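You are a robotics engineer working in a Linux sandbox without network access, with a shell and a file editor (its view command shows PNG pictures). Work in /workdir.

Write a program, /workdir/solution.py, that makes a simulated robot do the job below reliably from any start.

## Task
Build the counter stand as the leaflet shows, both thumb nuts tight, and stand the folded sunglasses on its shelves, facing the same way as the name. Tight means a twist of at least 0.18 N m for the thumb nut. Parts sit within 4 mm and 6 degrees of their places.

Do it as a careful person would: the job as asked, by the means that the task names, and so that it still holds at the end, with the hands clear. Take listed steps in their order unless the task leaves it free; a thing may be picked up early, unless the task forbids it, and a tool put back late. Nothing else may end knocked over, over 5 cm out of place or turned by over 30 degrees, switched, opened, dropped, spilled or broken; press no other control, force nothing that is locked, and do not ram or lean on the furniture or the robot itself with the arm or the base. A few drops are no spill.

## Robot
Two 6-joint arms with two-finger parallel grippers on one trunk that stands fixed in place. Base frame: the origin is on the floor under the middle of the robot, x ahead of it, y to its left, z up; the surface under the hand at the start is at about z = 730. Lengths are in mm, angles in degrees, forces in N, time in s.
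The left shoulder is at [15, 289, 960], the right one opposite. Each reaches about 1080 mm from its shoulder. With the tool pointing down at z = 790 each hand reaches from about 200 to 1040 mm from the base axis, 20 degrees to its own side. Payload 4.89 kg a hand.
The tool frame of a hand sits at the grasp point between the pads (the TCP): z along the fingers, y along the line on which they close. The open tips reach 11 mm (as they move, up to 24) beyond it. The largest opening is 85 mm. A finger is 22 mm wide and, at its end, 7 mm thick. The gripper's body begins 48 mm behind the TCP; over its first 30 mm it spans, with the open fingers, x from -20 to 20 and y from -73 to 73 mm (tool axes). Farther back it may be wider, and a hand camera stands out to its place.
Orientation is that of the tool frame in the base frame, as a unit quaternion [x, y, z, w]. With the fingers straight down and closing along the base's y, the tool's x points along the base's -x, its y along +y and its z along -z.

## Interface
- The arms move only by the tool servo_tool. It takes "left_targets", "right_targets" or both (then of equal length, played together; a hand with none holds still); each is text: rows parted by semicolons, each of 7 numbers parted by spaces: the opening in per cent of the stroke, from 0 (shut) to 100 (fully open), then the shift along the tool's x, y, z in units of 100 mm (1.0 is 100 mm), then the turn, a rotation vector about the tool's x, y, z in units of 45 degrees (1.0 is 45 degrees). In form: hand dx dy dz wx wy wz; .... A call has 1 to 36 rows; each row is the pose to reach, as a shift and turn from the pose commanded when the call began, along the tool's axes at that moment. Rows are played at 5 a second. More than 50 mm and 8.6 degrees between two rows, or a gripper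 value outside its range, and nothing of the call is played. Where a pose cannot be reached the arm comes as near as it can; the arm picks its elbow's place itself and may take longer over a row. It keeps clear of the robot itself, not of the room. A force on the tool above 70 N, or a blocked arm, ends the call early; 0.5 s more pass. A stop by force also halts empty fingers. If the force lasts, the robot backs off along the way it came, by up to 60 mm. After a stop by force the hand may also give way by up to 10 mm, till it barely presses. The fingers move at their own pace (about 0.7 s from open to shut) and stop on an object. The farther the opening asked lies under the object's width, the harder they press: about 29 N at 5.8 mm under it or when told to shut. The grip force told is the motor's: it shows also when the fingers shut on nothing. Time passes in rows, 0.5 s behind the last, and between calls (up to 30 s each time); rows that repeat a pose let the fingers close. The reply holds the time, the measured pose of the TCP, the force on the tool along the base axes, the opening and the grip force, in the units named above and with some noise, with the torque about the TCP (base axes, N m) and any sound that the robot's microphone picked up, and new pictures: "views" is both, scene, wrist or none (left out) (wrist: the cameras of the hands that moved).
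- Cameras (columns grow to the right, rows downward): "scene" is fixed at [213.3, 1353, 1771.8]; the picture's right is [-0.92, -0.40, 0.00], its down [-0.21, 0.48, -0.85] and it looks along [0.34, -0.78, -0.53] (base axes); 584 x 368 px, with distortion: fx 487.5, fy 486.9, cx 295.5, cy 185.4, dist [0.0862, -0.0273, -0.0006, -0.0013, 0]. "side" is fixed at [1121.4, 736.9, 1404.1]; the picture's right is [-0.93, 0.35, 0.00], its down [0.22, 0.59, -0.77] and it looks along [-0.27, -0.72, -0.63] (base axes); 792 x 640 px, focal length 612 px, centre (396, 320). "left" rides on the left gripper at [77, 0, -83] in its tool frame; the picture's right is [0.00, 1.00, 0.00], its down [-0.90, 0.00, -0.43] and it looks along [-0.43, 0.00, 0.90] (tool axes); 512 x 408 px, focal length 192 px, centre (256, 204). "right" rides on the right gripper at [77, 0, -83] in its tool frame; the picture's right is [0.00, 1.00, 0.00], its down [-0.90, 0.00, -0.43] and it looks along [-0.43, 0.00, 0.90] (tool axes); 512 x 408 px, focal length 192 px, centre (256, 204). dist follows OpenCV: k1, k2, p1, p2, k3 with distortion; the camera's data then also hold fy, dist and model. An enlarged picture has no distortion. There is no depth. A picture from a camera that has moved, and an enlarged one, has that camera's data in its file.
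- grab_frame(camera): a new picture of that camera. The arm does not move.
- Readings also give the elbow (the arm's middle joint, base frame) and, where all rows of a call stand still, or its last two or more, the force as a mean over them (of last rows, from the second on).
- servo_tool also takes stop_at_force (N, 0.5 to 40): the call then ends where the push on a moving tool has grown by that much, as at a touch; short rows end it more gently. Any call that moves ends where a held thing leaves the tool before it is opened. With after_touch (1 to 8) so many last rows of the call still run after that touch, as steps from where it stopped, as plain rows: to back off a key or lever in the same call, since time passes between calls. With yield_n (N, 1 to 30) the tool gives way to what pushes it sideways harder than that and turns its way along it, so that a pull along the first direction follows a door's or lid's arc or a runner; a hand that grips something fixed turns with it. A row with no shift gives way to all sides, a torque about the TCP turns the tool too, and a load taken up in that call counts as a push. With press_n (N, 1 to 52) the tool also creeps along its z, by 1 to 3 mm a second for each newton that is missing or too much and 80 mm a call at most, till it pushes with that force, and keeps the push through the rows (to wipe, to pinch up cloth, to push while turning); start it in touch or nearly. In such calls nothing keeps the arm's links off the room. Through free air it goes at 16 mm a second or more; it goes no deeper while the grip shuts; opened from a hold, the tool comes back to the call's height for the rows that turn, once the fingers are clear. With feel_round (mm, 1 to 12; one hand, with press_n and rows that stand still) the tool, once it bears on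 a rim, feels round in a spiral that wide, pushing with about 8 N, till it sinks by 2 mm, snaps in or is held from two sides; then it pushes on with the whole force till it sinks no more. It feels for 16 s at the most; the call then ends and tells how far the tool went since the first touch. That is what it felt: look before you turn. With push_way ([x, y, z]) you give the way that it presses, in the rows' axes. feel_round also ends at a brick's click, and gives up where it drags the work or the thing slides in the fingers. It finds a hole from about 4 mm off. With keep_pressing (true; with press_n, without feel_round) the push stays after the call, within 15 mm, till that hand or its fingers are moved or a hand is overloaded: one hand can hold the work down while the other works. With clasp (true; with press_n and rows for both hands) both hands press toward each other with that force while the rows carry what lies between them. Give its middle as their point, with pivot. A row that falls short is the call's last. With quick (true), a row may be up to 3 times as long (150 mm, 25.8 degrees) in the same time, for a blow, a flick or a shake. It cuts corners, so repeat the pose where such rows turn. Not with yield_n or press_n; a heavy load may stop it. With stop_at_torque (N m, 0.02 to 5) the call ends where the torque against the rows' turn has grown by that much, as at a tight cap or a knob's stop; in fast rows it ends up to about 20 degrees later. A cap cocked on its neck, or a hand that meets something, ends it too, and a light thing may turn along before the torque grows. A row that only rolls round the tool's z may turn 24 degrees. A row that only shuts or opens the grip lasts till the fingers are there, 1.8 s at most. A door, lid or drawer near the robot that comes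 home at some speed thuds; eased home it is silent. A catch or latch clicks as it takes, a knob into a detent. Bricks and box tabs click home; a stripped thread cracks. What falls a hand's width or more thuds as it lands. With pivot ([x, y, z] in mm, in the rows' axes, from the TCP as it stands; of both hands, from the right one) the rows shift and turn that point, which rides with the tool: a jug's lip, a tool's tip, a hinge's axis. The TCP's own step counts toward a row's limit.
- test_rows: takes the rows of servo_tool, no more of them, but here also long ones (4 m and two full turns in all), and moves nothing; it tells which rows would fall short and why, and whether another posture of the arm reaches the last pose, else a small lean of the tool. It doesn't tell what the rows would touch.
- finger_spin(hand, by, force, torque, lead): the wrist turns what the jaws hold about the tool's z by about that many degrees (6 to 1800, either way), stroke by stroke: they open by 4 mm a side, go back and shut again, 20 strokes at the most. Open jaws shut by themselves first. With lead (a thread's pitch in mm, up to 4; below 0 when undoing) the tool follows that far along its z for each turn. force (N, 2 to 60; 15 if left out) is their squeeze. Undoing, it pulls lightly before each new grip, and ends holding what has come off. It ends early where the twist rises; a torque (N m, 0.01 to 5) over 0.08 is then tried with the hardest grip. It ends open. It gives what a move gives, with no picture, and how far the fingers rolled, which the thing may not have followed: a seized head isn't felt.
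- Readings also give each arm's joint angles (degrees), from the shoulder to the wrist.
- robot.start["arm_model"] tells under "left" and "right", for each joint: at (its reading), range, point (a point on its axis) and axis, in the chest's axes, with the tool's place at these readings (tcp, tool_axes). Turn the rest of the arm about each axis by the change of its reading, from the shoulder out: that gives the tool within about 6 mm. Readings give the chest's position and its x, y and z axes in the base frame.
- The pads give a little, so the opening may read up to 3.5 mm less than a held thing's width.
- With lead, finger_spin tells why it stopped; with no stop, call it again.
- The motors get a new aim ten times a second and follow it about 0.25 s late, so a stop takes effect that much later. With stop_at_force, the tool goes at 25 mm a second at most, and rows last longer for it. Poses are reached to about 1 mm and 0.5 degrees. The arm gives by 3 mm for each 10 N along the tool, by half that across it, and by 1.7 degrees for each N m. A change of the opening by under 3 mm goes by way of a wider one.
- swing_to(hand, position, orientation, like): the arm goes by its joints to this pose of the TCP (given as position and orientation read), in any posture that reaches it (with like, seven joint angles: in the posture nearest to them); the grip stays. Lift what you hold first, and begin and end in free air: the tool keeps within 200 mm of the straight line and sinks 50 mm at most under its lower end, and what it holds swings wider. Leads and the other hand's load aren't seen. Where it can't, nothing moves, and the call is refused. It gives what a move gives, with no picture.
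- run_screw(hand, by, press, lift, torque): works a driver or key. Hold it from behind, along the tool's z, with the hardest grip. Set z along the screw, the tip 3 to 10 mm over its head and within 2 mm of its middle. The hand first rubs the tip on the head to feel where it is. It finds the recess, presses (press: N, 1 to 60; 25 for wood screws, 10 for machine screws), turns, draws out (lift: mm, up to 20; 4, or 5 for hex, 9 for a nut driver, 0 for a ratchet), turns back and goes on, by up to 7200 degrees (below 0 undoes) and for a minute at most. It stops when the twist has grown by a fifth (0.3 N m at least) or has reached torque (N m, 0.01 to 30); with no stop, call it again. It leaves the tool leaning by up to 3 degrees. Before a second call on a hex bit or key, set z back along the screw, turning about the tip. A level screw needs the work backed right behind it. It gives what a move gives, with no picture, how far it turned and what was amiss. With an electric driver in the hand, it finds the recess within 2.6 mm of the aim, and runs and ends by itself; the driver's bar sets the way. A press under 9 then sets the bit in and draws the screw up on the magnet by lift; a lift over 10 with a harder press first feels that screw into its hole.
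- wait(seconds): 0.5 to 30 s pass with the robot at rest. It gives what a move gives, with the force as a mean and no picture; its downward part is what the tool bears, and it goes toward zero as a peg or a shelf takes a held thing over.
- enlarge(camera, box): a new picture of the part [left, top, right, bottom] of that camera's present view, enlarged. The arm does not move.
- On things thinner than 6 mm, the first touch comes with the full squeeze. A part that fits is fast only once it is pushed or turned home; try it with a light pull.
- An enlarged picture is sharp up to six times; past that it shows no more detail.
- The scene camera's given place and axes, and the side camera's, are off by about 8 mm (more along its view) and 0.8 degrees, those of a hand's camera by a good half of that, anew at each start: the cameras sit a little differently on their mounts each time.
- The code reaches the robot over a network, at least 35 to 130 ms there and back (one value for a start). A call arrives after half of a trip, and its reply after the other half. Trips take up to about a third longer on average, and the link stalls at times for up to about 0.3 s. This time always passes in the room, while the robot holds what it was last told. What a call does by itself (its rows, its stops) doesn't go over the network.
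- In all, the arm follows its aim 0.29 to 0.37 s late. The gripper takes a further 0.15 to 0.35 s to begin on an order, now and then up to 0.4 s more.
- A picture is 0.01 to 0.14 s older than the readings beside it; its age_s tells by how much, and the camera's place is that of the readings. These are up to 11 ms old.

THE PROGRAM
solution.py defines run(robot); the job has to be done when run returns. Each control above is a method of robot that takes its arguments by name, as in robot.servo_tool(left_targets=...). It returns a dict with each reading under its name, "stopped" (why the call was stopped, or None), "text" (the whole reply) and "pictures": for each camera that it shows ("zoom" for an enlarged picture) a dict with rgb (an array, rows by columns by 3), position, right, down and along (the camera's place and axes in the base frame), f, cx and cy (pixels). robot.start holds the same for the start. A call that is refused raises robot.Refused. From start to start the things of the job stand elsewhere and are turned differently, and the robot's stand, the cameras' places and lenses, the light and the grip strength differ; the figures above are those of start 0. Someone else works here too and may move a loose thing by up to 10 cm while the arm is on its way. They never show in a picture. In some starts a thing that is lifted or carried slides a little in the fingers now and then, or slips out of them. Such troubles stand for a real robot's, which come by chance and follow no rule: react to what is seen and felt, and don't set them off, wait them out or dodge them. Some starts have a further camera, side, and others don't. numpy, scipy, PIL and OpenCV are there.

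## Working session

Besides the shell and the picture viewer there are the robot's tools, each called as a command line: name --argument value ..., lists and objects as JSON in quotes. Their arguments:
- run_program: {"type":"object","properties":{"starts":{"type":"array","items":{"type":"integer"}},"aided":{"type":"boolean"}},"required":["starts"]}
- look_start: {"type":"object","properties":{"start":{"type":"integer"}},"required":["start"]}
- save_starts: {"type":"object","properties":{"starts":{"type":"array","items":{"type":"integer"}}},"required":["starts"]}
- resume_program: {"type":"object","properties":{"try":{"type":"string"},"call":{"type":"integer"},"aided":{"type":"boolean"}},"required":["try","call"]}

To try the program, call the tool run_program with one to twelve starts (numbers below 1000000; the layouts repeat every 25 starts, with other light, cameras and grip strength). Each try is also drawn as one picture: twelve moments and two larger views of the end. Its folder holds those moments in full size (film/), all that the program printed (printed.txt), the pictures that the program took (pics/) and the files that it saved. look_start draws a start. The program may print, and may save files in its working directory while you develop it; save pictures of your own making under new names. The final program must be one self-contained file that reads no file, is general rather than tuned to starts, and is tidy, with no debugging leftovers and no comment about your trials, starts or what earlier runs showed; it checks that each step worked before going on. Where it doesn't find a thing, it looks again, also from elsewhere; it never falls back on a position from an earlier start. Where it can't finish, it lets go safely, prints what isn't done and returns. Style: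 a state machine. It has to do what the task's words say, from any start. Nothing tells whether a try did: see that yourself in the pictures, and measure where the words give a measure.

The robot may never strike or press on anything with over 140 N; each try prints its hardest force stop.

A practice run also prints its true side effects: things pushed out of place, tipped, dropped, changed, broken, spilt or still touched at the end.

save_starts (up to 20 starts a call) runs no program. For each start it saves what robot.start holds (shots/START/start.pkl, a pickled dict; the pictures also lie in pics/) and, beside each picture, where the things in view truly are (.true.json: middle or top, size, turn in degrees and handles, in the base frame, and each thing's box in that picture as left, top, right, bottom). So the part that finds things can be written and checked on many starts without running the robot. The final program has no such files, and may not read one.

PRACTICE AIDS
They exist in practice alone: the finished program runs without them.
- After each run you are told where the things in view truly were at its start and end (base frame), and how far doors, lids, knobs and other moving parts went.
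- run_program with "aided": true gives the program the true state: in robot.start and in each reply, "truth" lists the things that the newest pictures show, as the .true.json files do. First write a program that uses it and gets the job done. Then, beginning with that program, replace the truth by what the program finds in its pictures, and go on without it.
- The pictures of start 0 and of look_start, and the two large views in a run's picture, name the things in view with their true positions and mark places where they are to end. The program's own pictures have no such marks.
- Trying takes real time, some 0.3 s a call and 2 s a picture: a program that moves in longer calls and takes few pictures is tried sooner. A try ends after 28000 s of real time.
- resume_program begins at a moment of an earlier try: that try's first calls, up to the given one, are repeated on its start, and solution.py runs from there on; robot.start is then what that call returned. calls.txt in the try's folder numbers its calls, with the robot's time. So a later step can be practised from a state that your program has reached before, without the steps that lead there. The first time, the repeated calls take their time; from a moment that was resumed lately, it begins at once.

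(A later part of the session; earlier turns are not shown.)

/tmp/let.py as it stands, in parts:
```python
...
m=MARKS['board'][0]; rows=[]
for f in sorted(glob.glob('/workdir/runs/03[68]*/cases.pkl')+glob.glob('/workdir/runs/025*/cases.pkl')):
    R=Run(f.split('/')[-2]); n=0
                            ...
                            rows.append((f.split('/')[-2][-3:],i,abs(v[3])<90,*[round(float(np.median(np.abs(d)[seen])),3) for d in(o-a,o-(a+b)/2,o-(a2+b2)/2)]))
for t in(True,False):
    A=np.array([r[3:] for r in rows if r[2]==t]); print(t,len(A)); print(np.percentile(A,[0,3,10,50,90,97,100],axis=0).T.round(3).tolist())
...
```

```bash
cd /workdir; grep -n "markings" src/*.py; cat src/g_job.py
```

```text
src/d_vision.py:612:    def markings(self, thing, pose, pictures):
src/g_job.py:128:            votes += [self.markings(thing, pose, pictures) for pose in thing.pose @ turns]
# ---------------------------------------------------------------------------- the job

SNUG, TIGHT = 0.1, 0.26
ROUNDS = 24


class Job(Cell):
    """The state machine: each state does its work and returns the next one."""

    def __init__(self, robot):
        super().__init__(robot)
        self.done, self.tight, self.first_pictures = {}, [], []
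        self.step = self.thing = self.plan = self.origin = self.last_seen = None
        self.rounds = 0

    def work(self):
        """Runs the states. Any fault leads to recovery; a part that was hard to take is then looked for anew."""
        state = self.survey
        while state:
            try:
                state = state()
            except Exception as trouble:
                print(f"{state.__name__}: {trouble}")
                if state == self.take and self.setbacks and not self.holder:
                    self.last_seen = place_of(self.thing.pose)
                self.rounds += 1
                self.setbacks += [self.plan] * bool(self.plan)
                state = self.recover if self.rounds < ROUNDS else self.give_up

    @property
    def holder(self):
        return next((arm for arm in self.arms if arm.load), None)

    def seat(self, step):
        return self.foot.pose @ step.seat

    def seated(self, thing):
        """The thing as it would be in the present step's seat."""
        return Thing(thing.name, self.seat(self.step), self.foot, self.step.entry + 5)

    def sits(self, thing, step, height=3):
        misses = inv(self.seat(step)) @ thing.pose @ thing.shape.turns
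        x, y, z = place_of(misses[0])
        square = length(turn_of(misses)).min() < (15 if thing.shape is NUT else 7)
        return np.hypot(x, y) < 6 and abs(z) < height and square

    def survey(self):
        """Finds the table and everything on it."""
        self.things, self.first_pictures = [], []
        pictures = self.first_pictures
        for arm in self.arms:
            self.find_pads(self.look(arm, carry(arm.tool, PADS.corners)))
        for aside in (0, 70, -70):
            pictures += self.sweep(aside)
            self.find_table(pictures)
            if self.calibrate(pictures):
                for name in SHAPES:
                    self.discover(name, pictures, fallen=aside < 0 and bool(SHAPES[name].grips))
                if not any(self.lacking(step.name) for step in STEPS):
                    break
        if not self.named("foot"):
            raise Trouble("the foot is not to be seen")
        return self.align_cameras

    def align_cameras(self):
        """Takes close pictures of the foot from all sides, to learn how the hand cameras are mounted."""
        points, pictures = carry(self.foot.pose, FOOT.corners * (0.8, 1, 1)), self.first_pictures
        for arm in self.arms:
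            tools = [STRAIGHT_DOWN]
            for slants, distance in [((10, 0, 20), 230)] + 2 * [((40, 30), 260), ((25, 10), 170)]:
                def novel(_, options):
                    return -np.minimum(apart(options[:, None], np.array(tools))[1].min(1), 100) / 40

                if self.observe(arm, points, slants, (distance, distance + 60), novel):
                    pictures.append(self.look(arm, points))
                    tools.append(arm.tool)
            self.park(arm)
        if not self.calibrate(pictures):
            raise Trouble("the pictures of the foot do not agree")
        self.step, self.first_pictures = STEPS[0], []
        return self.choose

    def choose(self):
        """Goes on to the first open step."""
        for self.step in (step for step in STEPS if step not in self.done):
            things = [thing for thing in self.named(self.step.name) if thing not in self.done.values()]
            things = [thing for thing in things if thing.carrier is self.foot] or things
            if not things:
                return self.give_up
            first = things[0]
            if self.sits(first, self.step) and not first.unsure and (first.shape is not NUT or first in self.tight):
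                self.done[self.step], self.rounds, self.setbacks = first, 0, []
                continue
            if first.shape is BOARD and first.unsure:
                self.thing = first
                return self.identify
            return self.go_for(things)
        return self.inspect

    def go_for(self, things):
        """Plans the way of the handiest of the things."""
        plans = {Planner(self, thing, self.step).from_table(): thing for thing in things}
        self.plan = best_of(plans)
        self.rounds += 1 if self.plan else ROUNDS // 3
        if self.rounds >= ROUNDS:
            return self.give_up
        self.thing = plans[self.plan]
        if not self.plan:
            return self.miss(self.thing, "is out of reach where it was seen")
        return self.slide if self.plan.action == "slide" else self.approach

    def identify(self):
        """Looks at the part from one side after another, till its marks tell which way round it is."""
        thing, holder, turns = self.thing, self.holder, FLIPS[self.thing.name]
        marks, votes, likely = MARKS[thing.name], np.zeros(len(turns)), np.ones(len(turns), bool)
        self.park(*self.arms)
        for distance in (260, 200, 260, 340, 200):
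            if holder:
                self.show(holder, turns[votes.argmax(), :3, :3] @ marks[0].inward)
            faces = np.concatenate([(thing.pose @ turns[likely])[:, :3, :3] @ mark.inward for mark in marks])
            pictures = self.view(thing.corners, (55, 45, 65), distance + np.array([0, 100, 220]),
                                 lambda rays, _: 4 * (1 - (rays @ faces.T).max(1)))
            if holder:
                pictures.append(self.look(holder, thing.corners))
                self.measure_hold(holder, pictures)
            elif not self.relocate(thing, pictures):
                return self.miss(thing)
            votes += [self.markings(thing, pose, pictures) for pose in thing.pose @ turns]
            likely = votes > votes.max() - 0.3
            if likely.sum() == 1:
                turn = turns[likely][0]
                thing.pose, thing.unsure = thing.pose @ turn, False
                if holder:
                    holder.turn_load(turn)
                    self.origin.pose = self.origin.pose @ turn
                return self.carry_on if holder else self.choose
        if not holder:
            thing.pose = thing.pose @ turns[votes.argmax()]
            return self.go_for([thing])
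        raise Trouble(f"it can't be made out which way round the {thing.name} is")

    def approach(self):
        """Brings the open hand before the part and looks whether it is still there."""
        arm, grip, thing = self.plan.arm, self.plan.grip, self.thing
        self.park(self.other(arm))
        self.travel(arm, thing.pose @ grip.taken().tool @ along(Z, -STAND_OFF), grip.opening())
        planned = thing.pose
        if not self.relocate(thing, [self.look(arm, np.concatenate([thing.corners, place_of(planned) + 35 * CUBE]))]):
            return self.miss(thing)
        if thing.shape is NUT:
            thing.pose = frame(place_of(thing.pose) - place_of(planned)) @ planned
        if not close(thing.pose, planned, 7, 5):
            return self.choose
        if thing.shape is MIRROR and not thing.carrier:
            thing.pose = planned
        return self.take

    def slide(self):
        """Slides a part that can't be gripped where it lies, with the finger tips pressed on it."""
        arm, press, thing = self.plan.arm, self.plan.grip, self.thing
        start, goal = (face @ press.tool for face in (upper_face(thing), self.plan.pose))
        force = 10 if thing.shape is MIRROR else 4
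        end = self.plan.pose @ MIRROR_LYING if thing.shape is MIRROR else goal @ inv(start) @ thing.pose
        self.park(self.other(arm))
        self.travel(arm, start @ along(Z, -STAND_OFF), press.width)
        self.settle(arm, start @ along(Z, -40), 1.5, 1)
        if self.glide(arm, start @ along(Z, 7), 4, stop_at_force=force / 2):
            goal[2, 3] = arm.command[2, 3]
            self.press(arm, blend(arm.command, goal, np.clip(np.arange(-2, 34) / 32, 0, 1)), force)
            thing.pose = end
        self.glide(arm, arm.command @ along(Z, -STAND_OFF))
        self.last_seen = place_of(upper_face(thing))
        return self.search

    def take(self):
        """Grips the part and lifts it free."""
        arm, grip, thing = self.plan.arm, self.plan.grip, self.thing
        self.close_in(arm, thing.pose @ grip.taken().tool)
        fit = self.measure(self.expected(thing, 2), [self.look(arm, thing.corners, 0.3)], thing)
        if fit.sight > 0.25 and (fit.agreement < 0.05 or apart(fit.pose, thing.pose)[0] > 5):
            raise Trouble(f"the {thing.name} is no longer between the fingers")
        if thing.shape is NUT and self.sits(thing, self.step, 9):
            arm.grip = grip
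            return self.tighten
        self.origin = replace(thing)
        self.clasp(arm, thing, grip)
        thing.carrier, thing.rise = None, Thing.rise
        self.glide(arm, along(Z, self.origin.rise) @ arm.command, 10)
        return self.carry_on

    def carry_on(self):
        """Plans the way on for the part as it is held."""
        arm = self.holder
        if self.thing.unsure:
            return self.identify
        self.park(self.other(arm))
        self.plan = Planner(self, self.thing, self.step).onward({arm: ([arm.grip], np.zeros(1))})
        if not self.plan:
            return self.put_back
        return {"seat": self.mount, "put down": self.put_down, "hand over": self.hand_over}[self.plan.action]

    def put_down(self):
        """Lays the part where a hand can take it afresh."""
        self.set_down(self.holder, self.plan.pose)
        self.thing.pose = self.plan.pose
        return self.choose

    def put_back(self):
        """Returns the part to where it was taken from or, if that is out of reach, to the block or a free spot."""
        arm, thing = self.holder, self.thing

        def cost(place):
            return visit_costs(arm, place.pose[None], [arm.grip], self.obstacles(thing), place.rise, True)[0, 0]

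        homes = [self.origin] + [part for block in self.named("block") for part in stowed(block, block.pose)]
        homes = [home for home in homes if home.name == thing.name and cost(home) < np.inf]
        spots = [self.origin] + [Thing(thing.name, pose) for pose in self.free_spots(thing)]
        place = homes[0] if homes else min(spots, key=cost)
        self.set_down(arm, place.pose, place.rise - 5 if place.carrier else 0)
        thing.move_to(place)
        return self.choose

    def hand_over(self):
        """Passes the part to the other hand."""
        giver, grip, thing = self.holder, self.plan.next_grip, self.thing
        taker = self.other(giver)
        self.travel(giver, self.plan.pose @ giver.hold)
        self.travel(taker, thing.pose @ grip.tool @ along(Z, -STAND_OFF), grip.opening())
        self.measure_hold(giver, [self.look(arm, thing.corners) for arm in self.arms])
        self.close_in(taker, thing.pose @ grip.tool)
        self.clasp(taker, thing, grip)
        self.let_go(giver)
        self.rounds += 1
        return self.carry_on if self.rounds < ROUNDS else self.give_up

    def mount(self):
        """Aims the part at what it goes on, and lowers it into its seat."""
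        arm, step, thing, seat = self.holder, self.step, self.thing, self.seat(self.step)
        offset = inv(seat) @ self.plan.pose
        drop = offset[2, 3]
        arm.turn_load(about(Z, -turn_of(offset)[2]))
        pictures = self.hover(arm, along(Z, drop) @ seat, step.entry - drop, place_of(seat) + step.entry * Z)
        if not close(arm.hold, arm.grip.tool, 9, 8):
            raise Trouble(f"the {thing.name} has shifted in the hand")
        mouth = self.measure_mouth(pictures)
        if "glasses" in thing.name:
            self.lay(arm, frame(place_of(seat - mouth) / 2) @ mouth, 3)
        elif thing.shape is NUT:
            self.insert(arm, mouth, mouth, step.entry, 8)
            return self.tighten
        elif drop:
            self.insert(arm, along(Z, drop + 7) @ mouth, along(Z, drop + 7) @ seat, step.entry - drop - 7, 2)
        else:
            self.insert(arm, mouth, seat if step.supports else mouth, step.entry, 2.5)
        return self.release

    def measure_mouth(self, pictures):
        """The present step's seat, put where the parts that it goes on are seen to stand."""
        step, seat, shifts = self.step, self.seat(self.step), []
        for support, nominal in ([(self.done[STEPS[number]], self.seat(STEPS[number])) for number in step.supports]
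                                 or [(self.foot, self.foot.pose)]):
            guess = Guess(support.shape, nominal, nominal @ along(Z, 14), np.array([1, 1, 0.5, 1.5, 1.5, 1.5]))
            if support.shape is FOOT:
                guess = Guess(FOOT, nominal, seat, np.array([1.5, 1.5, 0.5, 0, 0, 0.3]))
            fit = self.measure(guess, pictures, support)
            if fit.sight > 0.2 and fit.agreement < 0 and fit.quality < 0.4:
                self.last_seen = place_of(seat)
                raise Trouble(f"the {support.name} is not in its place")
            shifts.append(fit.pose @ inv(nominal))
        left, right = (carry(shift @ seat, np.array([(x, 0, step.entry)]))[0]
                       for shift, x in ((shifts[0], -62), (shifts[-1], 62)))
        x = unit((right - left) * (1, 1, 0))
        mouth = frame_of_axes((left + right) / 2 - step.entry * Z, x, np.cross(Z, x), Z)
        if step.name == "nut":
            mouth = self.measure(Guess(STUD, mouth, mouth, np.array([1.5, 1.5, 0.3, 0, 0, 0])), pictures).pose
        return mouth

    def tighten(self):
        """Turns the nut stroke by stroke: lightly till it is snug, then slowly with the full grip."""
        arm = self.plan.arm
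        arm.load, grip, seat = None, arm.grip, self.seat(self.step)
        axis = seat @ about(Z, turn_of(inv(seat) @ arm.tool @ inv(grip.tool))[2])
        obstacles = np.concatenate([self.obstacles(self.thing), self.other(arm).body()])
        first, last = stroke_range(arm, axis @ along(Z, 1), grip, obstacles)

        def swing(end, pace, sink, **options):
            start = turn_of(inv(axis) @ arm.command @ inv(grip.tool))[2]
            shares = np.linspace(0, 1, int(abs(end - start) / pace) + 2)[1:]
            poses = axis @ along(Z, 2 - sink * shares) @ about(Z, start + shares * (end - start))
            return self.play(arm, poses @ grip.tool, **options)

        stops = 0
        for turned in range(0, 4500, first - last):
            self.set_fingers(arm, grip.opening(releasing=True))
            swing(first, 22, 0, quick=True)
            firm = stops or turned > 2800
            self.set_fingers(arm, 0 if firm else grip.width - 3.5)
            if not arm.holding or abs(arm.width - grip.width) > 4:
                raise Trouble("the nut is not on its post")
            stopped = (swing(last, 3, 1, stop_at_torque=TIGHT) if firm else
                       swing(last, 20, 1.5, quick=True, stop_at_torque=SNUG))
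            stops = stops + 1 if stopped else 0
            if stops == 3:
                self.tight.append(self.thing)
                return self.release
        self.thing.move_to(self.seated(self.thing))
        raise Trouble("the nut does not come tight")

    def release(self):
        """Lets go, and looks whether the part sits in its place."""
        arm, thing = self.plan.arm, self.thing
        thing.move_to(self.seated(thing))
        self.let_go(arm)
        found = self.relocate(thing, [self.look(hand, thing.corners, 0.25) for hand in self.arms])
        self.park(self.other(arm))
        return self.choose if found else self.miss(thing)

    def inspect(self):
        """Looks the finished stand over."""
        self.park(*self.arms)
        corners = np.concatenate([thing.corners for thing in self.done.values()])
        pictures = self.view(corners, (45, 55, 35), (360, 440, 520))
        for step, thing in self.done.items():
            fit = self.measure(self.expected(thing, 2), pictures, thing)
            if thing.shape is not MIRROR and fit.sight > 0.5 and not fit.plausible:
                self.step = step
                return self.miss(self.done.pop(step))
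        print("The stand is built and the sunglasses stand on it.")
        return None

    def miss(self, thing, finding="is not where it was expected"):
        print(f"the {thing.name} {finding}")
        self.thing, self.last_seen = thing, place_of(thing.pose)
        return self.search

    def search(self):
        """Looks for a missing part round the place where it was last seen, then all over the table."""
        thing = self.thing
        self.park(*self.arms)
        ring = (*self.last_seen[:2], self.table + 30) + CUBE * (140, 140, 30)
        pictures = self.view(ring, (20, 35, 5, 50), (360, 440, 520))
        for aside, enough in ((None, 0.35), (0, FOUND), (70, 0)):
            if aside is not None:
                pictures += self.sweep(aside)
            for base in self.named("foot") + self.named("block"):
                fit = self.measure(self.expected(base, 1), pictures, base)
                if fit.sight > 0.3 and fit.agreement < 0.1 and fit.quality < 0.4:
                    self.relocate(base, pictures)
            if self.holder:
                self.last_seen = None
                return self.carry_on
            if self.relocate(thing, pictures, fallen=True):
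                nearer = self.view(thing.corners, (35, 20, 50), 170 + thing.shape.radius + np.array([0, 80, 160]))
                if self.relocate(thing, nearer + pictures[:2], fallen=True) > enough:
                    self.last_seen = None
                    return self.choose
        return self.give_up

    def recover(self):
        """Draws the empty hands back after trouble, and takes the work up again."""
        for arm in self.arms:
            arm.command = arm.tool
        for arm in self.arms:
            dropped = arm.load and not arm.holding
            if dropped:
                thing, arm.load, self.last_seen = arm.load, None, place_of(arm.load.pose)
                places = [self.origin, self.seated(thing)]
                thing.move_to(min(places, key=lambda place: length((place_of(place.pose) - self.last_seen)[:2])))
            elif arm.load:
                arm.grip = replace(arm.grip, tool=arm.hold)
            others = np.concatenate([self.obstacles(), self.other(arm).body()])
            if dropped or not arm.load and (arm.leaning or clearance(arm.body(), others) < 25):
                self.set_fingers(arm, max(arm.opening, min(arm.width + RELEASE_SLACK, STROKE)))
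                self.glide(arm, arm.command @ along(Z, -STAND_OFF), stop_at_force=15)
        if not self.step:
            return self.survey
        if self.last_seen is not None:
            return self.search
        if not self.holder:
            return self.choose
        return self.carry_on if len(self.setbacks) % 3 else self.put_back

    def give_up(self):
        """Puts back what is held, clears the hands and tells what is left undone."""
        for _ in range(3):
            try:
                self.recover()
                if self.holder:
                    self.put_back()
                self.park(*self.arms)
                break
            except Exception as trouble:
                print(f"give_up: {trouble}")
        print("Not done:", ", ".join(step.name for step in STEPS if step not in self.done) or "the last check")
        return None


def run(robot):
    Job(robot).work()
```

```bash
cd /workdir; cat src/f_cell.py; cat dev/cl.py; cat dev/drop.py
```

```text
# ---------------------------------------------------------------------------- the robot in its cell

STRAIGHT_DOWN = about(Y, 180)
FIRM_HOLD_DOUBT = np.array([4, 0.5, 3, 0.4, 5, 0.4])
SOFT_HOLD_DOUBT = np.array([4, 1, 3, 1.2, 5, 1.2])
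JAMMED_HOLD_DOUBT = np.array([12, 3, 9, 10, 15, 10])
SLID_HOLD_DOUBT = np.array([25, 3, 25, 10, 25, 10])
HONEYCOMB = frame(sorted(((1.7 * i + 0.85 * j, 1.47 * j, 0) for i, j in itertools.product(range(-2, 3), repeat=2)
                          if abs(i + j) < 3), key=length))


class Cell(Scene):
    """The robot among the things, and its basic moves. `setbacks` are the plans that failed in the present step."""

    def __init__(self, robot):
        super().__init__()
        self.robot = robot
        self.arms = [Arm("left", robot.start), Arm("right", robot.start)]
        self.at_rest = True
        self.setbacks = []

    def other(self, arm):
        return self.arms[arm is self.arms[0]]

    def obstacles(self, *without):
        room = [box((self.table_front - 10, 1600), 1200, (0, self.table)), TRUNK]
        return np.concatenate([room] + [thing.hull for thing in self.things if thing not in without])

    def free_spots(self, thing, count=120):
        """Poses on the table at which the thing can be put down with room round it."""
        grid = [(x, y, self.table) for x in range(520, 900, 30) for y in range(-560, 560, 30)
                if self.inland((x, y)) > 40]
        poses = frame(grid)[:, None] @ about(Z, np.arange(0, 360, 20)) @ frame(-thing.shape.middle * (1, 1, 0))
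        poses = poses.reshape(-1, 4, 4)
        bounds = box(*zip(thing.shape.corners.min(0), thing.shape.corners.max(0)))
        room = clearance(poses[:, None] @ bounds, self.obstacles(thing)[2:], 70)
        mixing = np.random.default_rng(0).uniform(0, 20, len(poses))
        order = np.argsort(0.05 * np.abs(poses[:, 0, 3] - 740) + mixing - room)
        return poses[order[room[order] > 20][:count]]

    def free_air(self, thing, tilts):
        """Poses for the thing in free air between the arms, and which of them lie beyond the table's edge."""
        places = [(x, y, self.table + z) for x, z in ((560, 230), (690, 180), (690, 300)) for y in (-120, 0, 120)]
        poses = (frame(places)[:, None] @ about(Z, np.arange(0, 360, 20))).reshape(-1, 1, 4, 4)
        poses = (poses @ tilts @ frame(-thing.shape.middle)).reshape(-1, 4, 4)
        poses = poses[clearance(poses[:, None] @ thing.shape.hull, self.obstacles(thing), 50) >= 50]
        return poses, np.array([self.inland(place) < 0 for place in carry(poses, thing.shape.middle[None])[:, 0]])

    def call(self, control, **arguments):
        reply = getattr(self.robot, control)(**arguments)
        self.at_rest, widths = control != "servo_tool", [arm.width for arm in self.arms]
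        clear = [arm for arm in self.arms if not arm.leaning]
        for arm in self.arms:
            if f"{arm.name}_position" in reply:
                arm.read(reply)
        for arm, width in zip(self.arms, widths):
            if arm.load:
                arm.load.pose = arm.tool @ inv(arm.hold)
                if not arm.holding:
                    raise Trouble(f"the {arm.load.name} slipped out of the hand")
                if abs(arm.width - arm.grip.width) > abs(width - arm.grip.width) + 4:
                    arm.follow_slide()
                    raise Trouble(f"the {arm.load.name} has slid in the hand")
        for arm in clear:
            if arm.leaning:
                raise Trouble(f"the {arm.name} arm touched something")
        return reply

    def play(self, arm, tools, opening=None, **options):
        """Plays tool frames as rows. Tells why the arm stopped early, if it did."""
        if opening is not None:
            arm.opening = opening
        while len(tools):
            steps = inv(arm.command) @ tools
            wide = np.nonzero(length(turn_of(steps)) > 160)[0]
            count = min([36, len(tools), *wide[:1]])
            rows = np.column_stack([np.full(count, arm.opening / STROKE * 100),
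                                    place_of(steps[:count]) / 100, turn_of(steps[:count]) / 45])
            text = "; ".join(" ".join(f"{value:.6f}" for value in row) for row in rows)
            stopped = self.call("servo_tool", **{f"{arm.name}_targets": text}, **options)["stopped"]
            if stopped or "press_n" in options:
                arm.command = arm.tool
                return stopped
            arm.command, tools = tools[count - 1], tools[count:]
        return None

    def glide(self, arm, tool, step=25.0, **options):
        """A straight move."""
        distance, angle = apart(arm.command, tool)
        count = int(max(distance / step, angle / 6)) + 1
        return self.play(arm, blend(arm.command, tool, np.arange(1, count + 1) / count), **options)

    def press(self, arm, tools, force):
        """Plays tool frames while pushing straight down."""
        self.play(arm, tools, press_n=force, push_way=(-arm.command[2, :3]).tolist())

    def set_fingers(self, arm, opening):
        self.play(arm, arm.command[None], opening)

    def settle(self, arm, tool, within=0.4, tries=4):
        """Goes to a tool frame close by in free air, and trims the pose till it reads right."""
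        for _ in range(tries):
            arm.command = blend(arm.command, arm.tool, 0.7)
            if self.glide(arm, tool, 12, stop_at_force=15):
                raise Trouble(f"the {arm.name} hand met something")
            if close(arm.tool, tool, within, 0.7 * within):
                break

    def travel(self, arm, tool, opening=None):
        """Takes the arm, and what it holds, through free air to a tool frame."""
        if not close(arm.tool, arm.command, 3, 0.8):
            arm.command = arm.tool
        (start, goal), (_, margin) = arm.solve(np.array([arm.command, tool]))
        if margin < -3:
            raise NoWay(f"the {arm.name} arm can't reach the pose")
        hand = [hand_boxes(round(arm.width))]
        if arm.load:
            hand.append(inv(arm.hold) @ arm.load.shape.hull)
        if opening is not None and abs(opening - arm.width) > 1:
            hand.append(hand_boxes(opening))
        obstacles = np.concatenate([self.obstacles(arm.load), grown(self.other(arm).body(), 5)])
        path, room = route(arm, start, goal, np.concatenate(hand), obstacles, self.table, self.table_front + 140)
        tools = arm.links(path)[0]
        distance, angle = apart(tools[:-1], tools[1:])
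        if arm.load:
            room = np.minimum(room, length(place_of(tools) - place_of(tool)) / 4)
        pace = np.clip(np.minimum(room[:-1], room[1:]) / 30, 0.3, 1)
        effort = np.r_[0, np.cumsum(np.maximum(distance / 46, angle / 8) / pace + 1e-6)]
        marks = np.linspace(0, effort[-1], int(effort[-1]) + 2)[int(close(tools[0], arm.command, 1, 0.2)):]
        rows = arm.links(np.column_stack([np.interp(marks, effort, joint) for joint in path.T]))[0]
        stopped = self.play(arm, np.concatenate([rows, [tool]]), opening)
        if not stopped and not close(arm.tool, tool, 6, 3):
            self.call("wait", seconds=1)
        missed = apart(arm.tool, tool)[0]
        arm.command = blend(arm.command, arm.tool, 0.6 if missed < 6 else 1)
        if stopped or missed > 12:
            raise Trouble(f"the {arm.name} arm did not arrive")

    def park(self, *arms):
        for arm in arms:
            home = frame((arm.base[0] + 380, arm.base[1] + 60 * arm.side, self.table + 330)) @ STRAIGHT_DOWN
            if not arm.load and not close(arm.tool, home, 20, 10):
                self.travel(arm, home, STROKE)

    def look(self, arm, points, margin=0.12):
        """A picture of the arm's camera, enlarged to what it takes to show the points."""
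        if not self.at_rest:
            self.call("wait", seconds=0.5)
        local = carry(inv(arm.tool @ CAMERA_MOUNT), points)
        pixels = np.clip(FOCAL * local[:, :2] / np.maximum(local[:, 2:], 1) + FRAME_SIZE / 2, 0, FRAME_SIZE)
        share = np.clip((np.ptp(pixels, axis=0) / FRAME_SIZE).max() * (1 + 2 * margin), 1 / 6, 1)
        half = FRAME_SIZE * share / 2
        middle = np.clip((pixels.min(0) + pixels.max(0)) / 2, half, FRAME_SIZE - half)
        reply = self.call("enlarge", camera=arm.name, box=[round(v) for v in (*(middle - half), *(middle + half))])
        screens = np.concatenate([arm.body()[6:-3], self.other(arm).body()])
        return Picture(reply["pictures"]["zoom"], arm, screens)

    def observe(self, arm, points, slants, distances, prefer=None, avoid=()):
        """Takes the arm's empty hand to where its camera sees the points. Tells whether it got there."""
        obstacles = np.concatenate([self.obstacles(), self.other(arm).body(), *avoid])
        screens = np.concatenate([self.other(arm).body(), self.solids()])
        for tool in viewpoints(arm, points.mean(0), points, obstacles, screens, slants, distances, prefer)[:40:8]:
            try:
                self.travel(arm, tool, STROKE)
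                return True
            except NoWay:
                continue
        return False

    def view(self, points, slants, distances, prefer=None):
        """Pictures of the points from each free hand that can get a view of them."""
        pictures = []
        for arm in self.arms:
            if not arm.load and self.observe(arm, points, slants, distances, prefer):
                pictures.append(self.look(arm, points))
                self.park(arm)
        return pictures

    def show(self, arm, inward):
        """Holds the load with one of its faces, given by its inward normal, turned toward the other arm."""
        poses, beyond = self.free_air(arm.load, TILTS)
        costs = visit_costs(arm, poses, [arm.grip], self.obstacles(arm.load), 0)[:, 0] + 3 * beyond
        costs -= 4 * poses[:, :3, :3] @ inward @ (0.5, 0.7 * arm.side, -0.5)
        if np.isfinite(costs).any():
            self.travel(arm, poses[costs.argmin()] @ arm.hold)

    def sweep(self, aside):
        """Pictures of the whole table, from places that lie `aside` of the usual ones."""
        pictures = []
        for arm, lanes in zip(self.arms, ((330, 60), (-480, -200))):
            for y, (x, pitch) in itertools.product(() if arm.load else lanes, ((700, 26), (760, 53))):
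                camera = frame((x - abs(aside) / 2, y + aside, self.table + 470)) @ about(Y, 180 - pitch) @ about(Z, 90)
                try:
                    self.travel(arm, camera @ inv(CAMERA_MOUNT), STROKE)
                except NoWay:
                    continue
                pictures.append(self.look(arm, carry(camera, np.array([(-72, -97, 100), (72, 17, 100)])), 0))
            self.park(arm)
        return pictures

    def close_in(self, arm, tool):
        """Brings the open fingers round a thing."""
        self.settle(arm, tool @ along(Z, -STAND_OFF), 1.5, 1)
        self.settle(arm, tool @ along(Z, -26), 0.7, 3)
        stopped = self.glide(arm, tool, stop_at_force=8)
        if not close(arm.tool, tool, 3 if stopped else 6, 3):
            raise Trouble(f"the {arm.name} hand met something")

    def clasp(self, arm, thing, grip):
        """Shuts the fingers on a thing; on sunglasses only lightly."""
        for opening in np.arange(grip.width - 2, 5, -3.1) if "glasses" in thing.name else [0]:
            self.set_fingers(arm, opening)
            if arm.squeeze > 7:
                break
        if not arm.holding or not -6 < arm.width - grip.width < max(6, grip.slant / 3):
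            raise Trouble(f"the fingers did not find the {thing.name}")
        miss = place_of(inv(thing.pose @ grip.taken().tool) @ arm.tool) * (1, 0, 1)
        arm.load, arm.grip, arm.hold = thing, replace(grip, skew=frame()), grip.tool @ frame(miss)

    def let_go(self, arm):
        arm.load = None
        self.set_fingers(arm, arm.grip.opening(releasing=True))
        self.glide(arm, arm.command @ along(Z, -STAND_OFF), 20)

    def measure_hold(self, arm, pictures):
        """Measures how the held thing sits between the fingers."""
        thing, tool = arm.load, next(picture.tool for picture in pictures if picture.arm is arm)
        shape, soft = HELD_MIRROR if thing.shape is MIRROR else thing.shape, "glasses" in thing.name
        usual, jammed = SOFT_HOLD_DOUBT if soft else FIRM_HOLD_DOUBT, arm.width > arm.grip.width + 1.2 and not soft

        def fitted(doubt):
            return self.measure(Guess(shape, tool @ inv(arm.hold), tool @ along(Z, 8), doubt), pictures, thing)

        fits = [fitted(usual), fitted(JAMMED_HOLD_DOUBT if jammed else usual * (3, 1, 3, 1, 3, 1))]
        if max(fit.agreement for fit in fits) < 0.12:
            fits.append(fitted(SLID_HOLD_DOUBT))
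        best = fits[np.argmax([fit.agreement - handicap for fit, handicap in zip(fits, (0, 0.05, 0.15))])]
        if best.agreement > 0.05:
            arm.hold = inv(best.pose) @ tool
            thing.pose = arm.tool @ inv(arm.hold)

    def hover(self, arm, pose, entry, spot):
        """Holds the load over a pose that it is to enter, and looks at it and at the spot with both cameras."""
        thing, observer = arm.load, self.other(arm)
        self.travel(arm, along(Z, entry + HOVER) @ pose @ arm.hold)
        points = np.concatenate([thing.corners, spot + 14 * CUBE])
        ways = pose @ arm.hold @ along(Z, [0, -STAND_OFF])
        room = arm.boxes(arm.solve(ways)[0], hand_boxes(arm.grip.opening()))
        across = 0.65 if thing.shape is NUT else 1
        self.observe(observer, points, (62, 50, 75), 200 + thing.shape.radius + np.array([0, 90, 200]),
                     lambda rays, _: 2 * np.abs(across - np.abs(unit(rays * (1, 1, 0)) @ arm.tool[:3, 1])), room)
        pictures = [self.look(hand, points) for hand in self.arms]
        self.measure_hold(arm, pictures)
        return pictures

    def lower(self, arm, mouth, seat, entry, slack, force):
        """Lowers the load along the mouth's axis, and on to its seat. Tells whether it came within `slack` of that."""
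        def height():
            return arm.load.pose[2, 3] - seat[2, 3]

        self.settle(arm, along(Z, entry + 4) @ mouth @ arm.hold)
        stopped = self.glide(arm, along(Z, max(entry - 16, -7)) @ mouth @ arm.hold, 2, stop_at_force=force)
        if not stopped and entry > 9:
            self.glide(arm, along(Z, -7) @ seat @ arm.hold, 4, stop_at_force=force)
        before = np.inf
        while slack < height() < before - 3:
            before = height()
            self.press(arm, np.array([arm.command] * 6), force + 3)
        if height() <= slack:
            return True
        self.glide(arm, along(Z, entry + 5 - height()) @ arm.command, 12)
        return False

    def insert(self, arm, mouth, seat, entry, slack):
        """Lowers the load into its seat. Where it catches on the rim, it is lifted and tried a little aside."""
        if not any(self.lower(arm, aside @ mouth, seat, entry, slack, 5) for aside in HONEYCOMB):
            raise Trouble(f"the {arm.load.name} does not go into its place")

    def lay(self, arm, pose, slack):
        """Lowers the load till it stands on what is under it, a little to the front or back if it catches."""
        if not any(self.lower(arm, place, place, 6, slack, 2.5) for place in pose @ along(Y, [0, -1.3, -2.6, 1.5])):
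            raise Trouble(f"the {arm.load.name} does not go down to its place")

    def set_down(self, arm, pose, entry=0):
        self.park(self.other(arm))
        self.hover(arm, pose, entry, place_of(pose))
        if entry:
            self.insert(arm, pose, pose, entry, 7)
        else:
            self.lay(arm, pose, 7)
        self.let_go(arm)
        self.park(self.other(arm))


from vl import *
ALL=dict(SHAPES,stud=STUD,pads=PADS)
NEWCAMS=pickle.load(open('/workdir/dev/newcams.pkl','rb'))
class Run:
    def __init__(s,run):
        s.C,s.raw=pickle.load(open(f'/workdir/runs/{run}/cases.pkl','rb')); s.arms={n:A(n) for n in('left','right')}; s.cache={}; s.name=run
        if not s.raw[0].get('new'):
            st=start(int(run.split('start')[1]))
            for h in s.arms:
                d=st['pictures'][h]; m=frame_of_axes(d['position'],d['right'],d['down'],d['along'])
                far={('4','right'):4.04,('12','right'):2.4}.get((run.split('start')[1],h),0)
                b=place_of(m@along(Z,-far)@inv(CAMERA_MOUNT))-place_of(Arm(h,st).tool)
                for p in s.raw.values():
                    if p['arm']==h: p['mount']=frame(-b)@p['mount']@along(Z,-far)
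    def pic(s,n):
        if n not in s.cache:
            if len(s.cache)>40: s.cache.clear()
            s.cache[n]=pic_of(s.raw[n],s.arms); s.cache[n].truth=s.raw[n]['truth']
        return s.cache[n]
    def case(s,i):
        c=s.C[i]; S=Scene(); S.table_outline=c['outline']; S.things=[Thing(n,p) for n,p,w in c['things']]
        for n,(e,t) in c['cams'].items(): s.arms[n].errors,s.arms[n].table_tone=e[:6],t
        if s.name in NEWCAMS and c['state'] not in('survey','align_cameras'):
            for n,a in s.arms.items(): a.errors=NEWCAMS[s.name][n][:6]
        wo=[t for t,(n,p,w) in zip(S.things,c['things']) if w]
        held=c['state'] in('mount','hand_over','put_down','put_back') and 'guess' in c and c['guess'][2][4]>=5
        for a in s.arms.values(): a.load=wo[0] if held else None
        g=Guess(ALL[c['shape']],*c['guess']) if 'guess' in c else None
        return S,g,[s.pic(n) for n in c['pics']],wo
NM2=dict(NM,**{'sample sunglasses':'glasses'})
def vs(name,pose,P):
    shape=ALL[name]; n=name.split()[-1] if 'glasses' in name else name; c=[t for p in P for t in p.truth if NM2[t['name']]==n]
    if not c: return None
    mid=carry(pose,(shape.middle*(1,n!='glasses',1))[None])[0]; t=min(c[::-1],key=lambda t:round(length(t['centre']-mid),1))
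    return np.r_[t['centre']-mid,(t['yaw']-np.degrees(np.arctan2(pose[1,0],pose[0,0]))+180)%360-180,t['tilt']]
def show(run,idx,k=.8,cols=3,tint=False,crop=None):
    R=Run(run) if isinstance(run,str) else run; ims=[]
    for i in idx:
        S,g,P,wo=R.case(i); c=R.C[i]; sh=ALL[c['shape']]
        for p in P[:4]:
            ims.append(draw(p,[(sh,c['fit']['pose'])]+([(sh,g.pose,(0,0,255))] if g and 0 else []),k,boxes=S.solids(*wo),label='#%d %s'%(i,p.arm.name),crop=crop))
            if tint: ims.append(cv2.resize(cv2.cvtColor((p.tint(sh.colour)*255).astype(np.uint8),cv2.COLOR_GRAY2BGR),None,fx=k,fy=k))
    mont(ims,cols)
if __name__=='__main__': show(sys.argv[1],eval(sys.argv[2]),*map(eval,sys.argv[3:]))

class Dev(Dev):
    rng=None
    def align_cameras(self):
        r=super().align_cameras()
        self.pending=list(DROPS); self.rng=np.random.default_rng(int(self.arms[0].base[2]*7+self.foot.pose[0,3]*100))
        for i,s in enumerate(STEPS):
            if i not in KEEP: self.done[s]=Thing(s.name,frame((3000,0,0)))
        return r
    def inspect(self):
        self.done={s:t for s,t in self.done.items() if t in self.things}
        return super().inspect()
    def play(self,arm,tools,opening=None,**o):
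        if arm.load and not o and len(tools)>10 and self.state in('mount','hand_over','put_down') and STEPS.index(self.step) in self.pending and self.origin.pose[2,2]>.9:
            self.pending.remove(STEPS.index(self.step)); k=min(int(self.rng.integers(5,13)),len(tools)-4)
            super().play(arm,tools[:k],opening); self.notes.append('%.0f DROP %s at %s'%(self.t,arm.load.name,place_of(arm.load.pose)))
            return super().play(arm,tools[k:k+3],min(arm.width+12,85))
        return super().play(arm,tools,opening,**o)

    def give_up(self):
        super().give_up(); k=STEPS.index(self.step); self.notes.append('FAILED %d'%k)
        for i,s in enumerate(STEPS):
            if i==k or any(self.done.get(STEPS[n]) and self.done[STEPS[n]] not in self.things for n in s.supports): self.done.setdefault(s,Thing(s.name,frame((3000,0,0))))
        self.rounds,self.setbacks,self.last_seen=0,[],None
        return None if self.holder else self.choose
```

```bash
cd /workdir/dev; ls -d ../runs/*/cases.pkl | sed 's/.*runs.\([0-9]*\).*/\1/' | uniq -c | tail -20; sed -i 's/^for t in(True,False):/print(sorted((r[3],r[4],r[5],r[0],r[1],int(r[2])) for r in rows))\nfor t in(True,False):/' /tmp/let.py; time timeout 200 python3 /tmp/let.py
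```

```text
      4 012
      4 014
     10 015
      4 016
      3 017
     11 018
      2 019
      5 020
      4 021
     10 022
     12 023
     12 025
      8 026
      4 027
      8 028
      5 029
      4 030
     12 036
      1 037
     12 038
import 0.6
[(0.005, 0.004, 0.003, '313', 99, 0), (0.005, 0.004, 0.003, '513', 112, 1), (0.005, 0.005, 0.002, '517', 130, 1), (0.005, 0.005, 0.003, '513', 115, 0), (0.005, 0.005, 0.003, '517', 130, 1), (0.005, 0.006, 0.003, '517', 121, 0), (0.006, 0.004, 0.003, '506', 99, 0), (0.006, 0.005, 0.005, '503', 100, 0), (0.006, 0.006, 0.003, '504', 120, 0), (0.006, 0.006, 0.003, '517', 121, 0), (0.006, 0.006, 0.004, '513', 115, 0), (0.007, 0.005, 0.003, '320', 100, 0), (0.007, 0.005, 0.003, '507', 96, 0), (0.007, 0.005, 0.003, '520', 101, 0), (0.007, 0.006, 0.004, '516', 106, 1), (0.007, 0.007, 0.004, '323', 94, 0), (0.007, 0.007, 0.004, '516', 106, 1), (0.007, 0.007, 0.004, '523', 96, 0), (0.008, 0.005, 0.003, '504', 120, 0), (0.008, 0.005, 0.003, '513', 103, 0), (0.008, 0.006, 0.004, '519', 101, 0), (0.008, 0.006, 0.004, '520', 101, 0), (0.008, 0.007, 0.004, '319', 99, 0), (0.008, 0.007, 0.004, '508', 96, 0), (0.009, 0.005, 0.003, '320', 100, 0), (0.01, 0.007, 0.004, '507', 96, 0), (0.011, 0.006, 0.003, '513', 112, 1), (0.023, 0.012, 0.007, '518', 121, 1), (0.046, 0.011, 0.009, '518', 121, 1), (0.095, 0.108, 0.057, '514', 156, 1), (0.097, 0.119, 0.059, '521', 110, 0), (0.108, 0.109, 0.07, '523', 96, 1), (0.109, 0.127, 0.072, '518', 111, 1), (0.11, 0.107, 0.057, '312', 115, 1), (0.111, 0.111, 0.049, '523', 106, 0), (0.113, 0.124, 0.065, '518', 106, 1), (0.114, 0.13, 0.077, '512', 96, 1), (0.117, 0.13, 0.068, '509', 100, 1), (0.119, 0.106, 0.065, '522', 122, 1), (0.121, 0.124, 0.065, '315', 97, 1), (0.122, 0.14, 0.078, '318', 103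, 1), (0.124, 0.118, 0.053, '522', 122, 1), (0.124, 0.131, 0.086, '512', 96, 1), (0.124, 0.136, 0.07, '522', 112, 1), (0.125, 0.132, 0.073, '515', 116, 1), (0.127, 0.15, 0.08, '518', 106, 1), (0.128, 0.138, 0.074, '500', 91, 1), (0.129, 0.141, 0.087, '515', 107, 1), (0.13, 0.127, 0.062, '519', 110, 0), (0.131, 0.131, 0.071, '512', 105, 0), (0.131, 0.137, 0.064, '518', 111, 1), (0.131, 0.144, 0.069, '314', 96, 1), (0.131, 0.159, 0.084, '317', 98, 1), (0.132, 0.143, 0.069, '314', 96, 1), (0.133, 0.136, 0.079, '522', 112, 1), (0.134, 0.128, 0.076, '500', 91, 1), (0.134, 0.13, 0.065, '512', 105, 0), (0.135, 0.129, 0.067, '318', 103, 1), (0.135, 0.141, 0.075, '521', 100, 1), (0.135, 0.143, 0.08, '502', 101, 1), (0.136, 0.13, 0.083, '514', 156, 1), (0.136, 0.138, 0.067, '516', 97, 1), (0.138, 0.137, 0.062, '312', 115, 1), (0.138, 0.137, 0.069, '514', 147, 1), (0.138, 0.148, 0.058, '316', 98, 1), (0.139, 0.132, 0.069, '517', 111, 1), (0.139, 0.139, 0.076, '519', 110, 0), (0.139, 0.144, 0.071, '509', 100, 1), (0.14, 0.135, 0.077, '323', 94, 1), (0.141, 0.138, 0.074, '510', 101, 1), (0.141, 0.151, 0.082, '322', 88, 1), (0.144, 0.155, 0.083, '510', 101, 1), (0.145, 0.129, 0.072, '515', 116, 1), (0.146, 0.148, 0.101, '460', 96, 1), (0.147, 0.157, 0.077, '502', 101, 1), (0.147, 0.164, 0.09, '514', 147, 1), (0.148, 0.15, 0.077, '503', 100, 1), (0.148, 0.166, 0.099, '317', 98, 1), (0.149, 0.156, 0.09, '508', 96, 1), (0.151, 0.159, 0.071, '501', 102, 1), (0.153, 0.184, 0.106, '506', 99, 1), (0.154, 0.159, 0.083, '321', 125, 1), (0.158, 0.181, 0.103, '517', 111, 1), (0.162, 0.165, 0.1, '322', 88, 1), (0.163, 0.193, 0.114, '505', 95, 1), (0.184, 0.192, 0.106, '460', 96, 1)]
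True 59
[[0.005, 0.005, 0.021, 0.133, 0.151, 0.162, 0.184], [0.004, 0.005, 0.01, 0.137, 0.164, 0.186, 0.193], [0.002, 0.003, 0.006, 0.072, 0.099, 0.106, 0.114]]
False 27
[[0.005, 0.005, 0.006, 0.008, 0.13, 0.135, 0.139], [0.004, 0.004, 0.005, 0.006, 0.128, 0.133, 0.139], [0.003, 0.003, 0.003, 0.004, 0.063, 0.072, 0.076]]
[('519', 110, np.False_, 0.139, 0.139, 0.076), ('512', 105, np.False_, 0.134, 0.13, 0.065), ('512', 105, np.False_, 0.131, 0.131, 0.071), ('519', 110, np.False_, 0.13, 0.127, 0.062), ('523', 106, np.False_, 0.111, 0.111, 0.049)]
[('513', 112, np.True_, 0.005, 0.004, 0.003), ('517', 130, np.True_, 0.005, 0.005, 0.003), ('517', 130, np.True_, 0.005, 0.005, 0.002), ('513', 112, np.True_, 0.011, 0.006, 0.003), ('516', 106, np.True_, 0.007, 0.006, 0.004)]
real	0m7.864s
user	0m7.876s
sys	0m0.165s
```

```bash
cd /workdir/dev; sed -e "s#glob.glob('/workdir/runs/03\[68\]\*/cases.pkl')+glob.glob('/workdir/runs/025\*/cases.pkl')#glob.glob('/workdir/runs/0[23]*/cases.pkl')+glob.glob('/workdir/runs/01[5-9]*/cases.pkl')#" -e 's/^print(sorted((r\[3\].*/print(len(rows),sorted((r[3],r[4],r[5],r[0],r[1],int(r[2])) for r in rows if .011<r[3]<.11 or .011<r[4]<.11))/' /tmp/let.py > /tmp/let2.py; time timeout 200 python3 /tmp/let2.py
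```

```text
import 0.6
160 [(0.023, 0.012, 0.007, '518', 121, 1), (0.046, 0.011, 0.009, '518', 121, 1), (0.095, 0.108, 0.057, '514', 156, 1), (0.097, 0.119, 0.059, '521', 110, 0), (0.108, 0.109, 0.07, '523', 96, 1), (0.109, 0.127, 0.072, '518', 111, 1), (0.11, 0.107, 0.057, '312', 115, 1), (0.119, 0.106, 0.065, '522', 122, 1)]
True 111
[[0.005, 0.007, 0.11, 0.135, 0.155, 0.163, 0.184], [0.004, 0.006, 0.109, 0.142, 0.169, 0.183, 0.193], [0.002, 0.003, 0.057, 0.077, 0.097, 0.105, 0.114]]
False 49
[[0.005, 0.005, 0.006, 0.007, 0.1, 0.133, 0.139], [0.004, 0.004, 0.005, 0.006, 0.113, 0.131, 0.139], [0.003, 0.003, 0.003, 0.004, 0.051, 0.068, 0.076]]
[('519', 110, np.False_, 0.139, 0.139, 0.076), ('512', 105, np.False_, 0.134, 0.13, 0.065), ('512', 105, np.False_, 0.131, 0.131, 0.071), ('519', 110, np.False_, 0.13, 0.127, 0.062), ('523', 106, np.False_, 0.111, 0.111, 0.049)]
[('513', 112, np.True_, 0.005, 0.004, 0.003), ('517', 130, np.True_, 0.005, 0.005, 0.003), ('517', 130, np.True_, 0.005, 0.005, 0.002), ('513', 112, np.True_, 0.011, 0.006, 0.003), ('516', 106, np.True_, 0.007, 0.006, 0.004)]
real	0m20.629s
user	0m14.278s
sys	0m1.447s
```

```bash
cd /workdir; grep -n "class Mark" -B2 -A12 src/c_parts.py; cat dev/ed.py; cat build.sh
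```

```text
285-
286-@dataclass
287:class Mark:
288-    """Columns of points on a face, whose brightness differs from that `aside` of them by more than `contrast`.
289-
290-    The marks are the board's lettering and holes, the bevel at the mirror's foot and the upright's groove.
291-    """
292-    points: np.ndarray
293-    aside: np.ndarray
294-    inward: np.ndarray
295-    contrast: float
296-
297-
298-def flips(height, turns):
299-    """The ways to turn a part that leave its outline as it is."""
def sub(path,*pairs):
    path='/workdir/'+path; s=open(path).read()
    for a,b in pairs:
        assert s.count(a)==1,(path,a,s.count(a))
        s=s.replace(a,b)
    open(path,'w').write(s)
#!/bin/bash
# usage: build.sh [extra files appended] -> /workdir/solution.py
cd /workdir; cat src/[a-z]_*.py "$@" > solution.py
```

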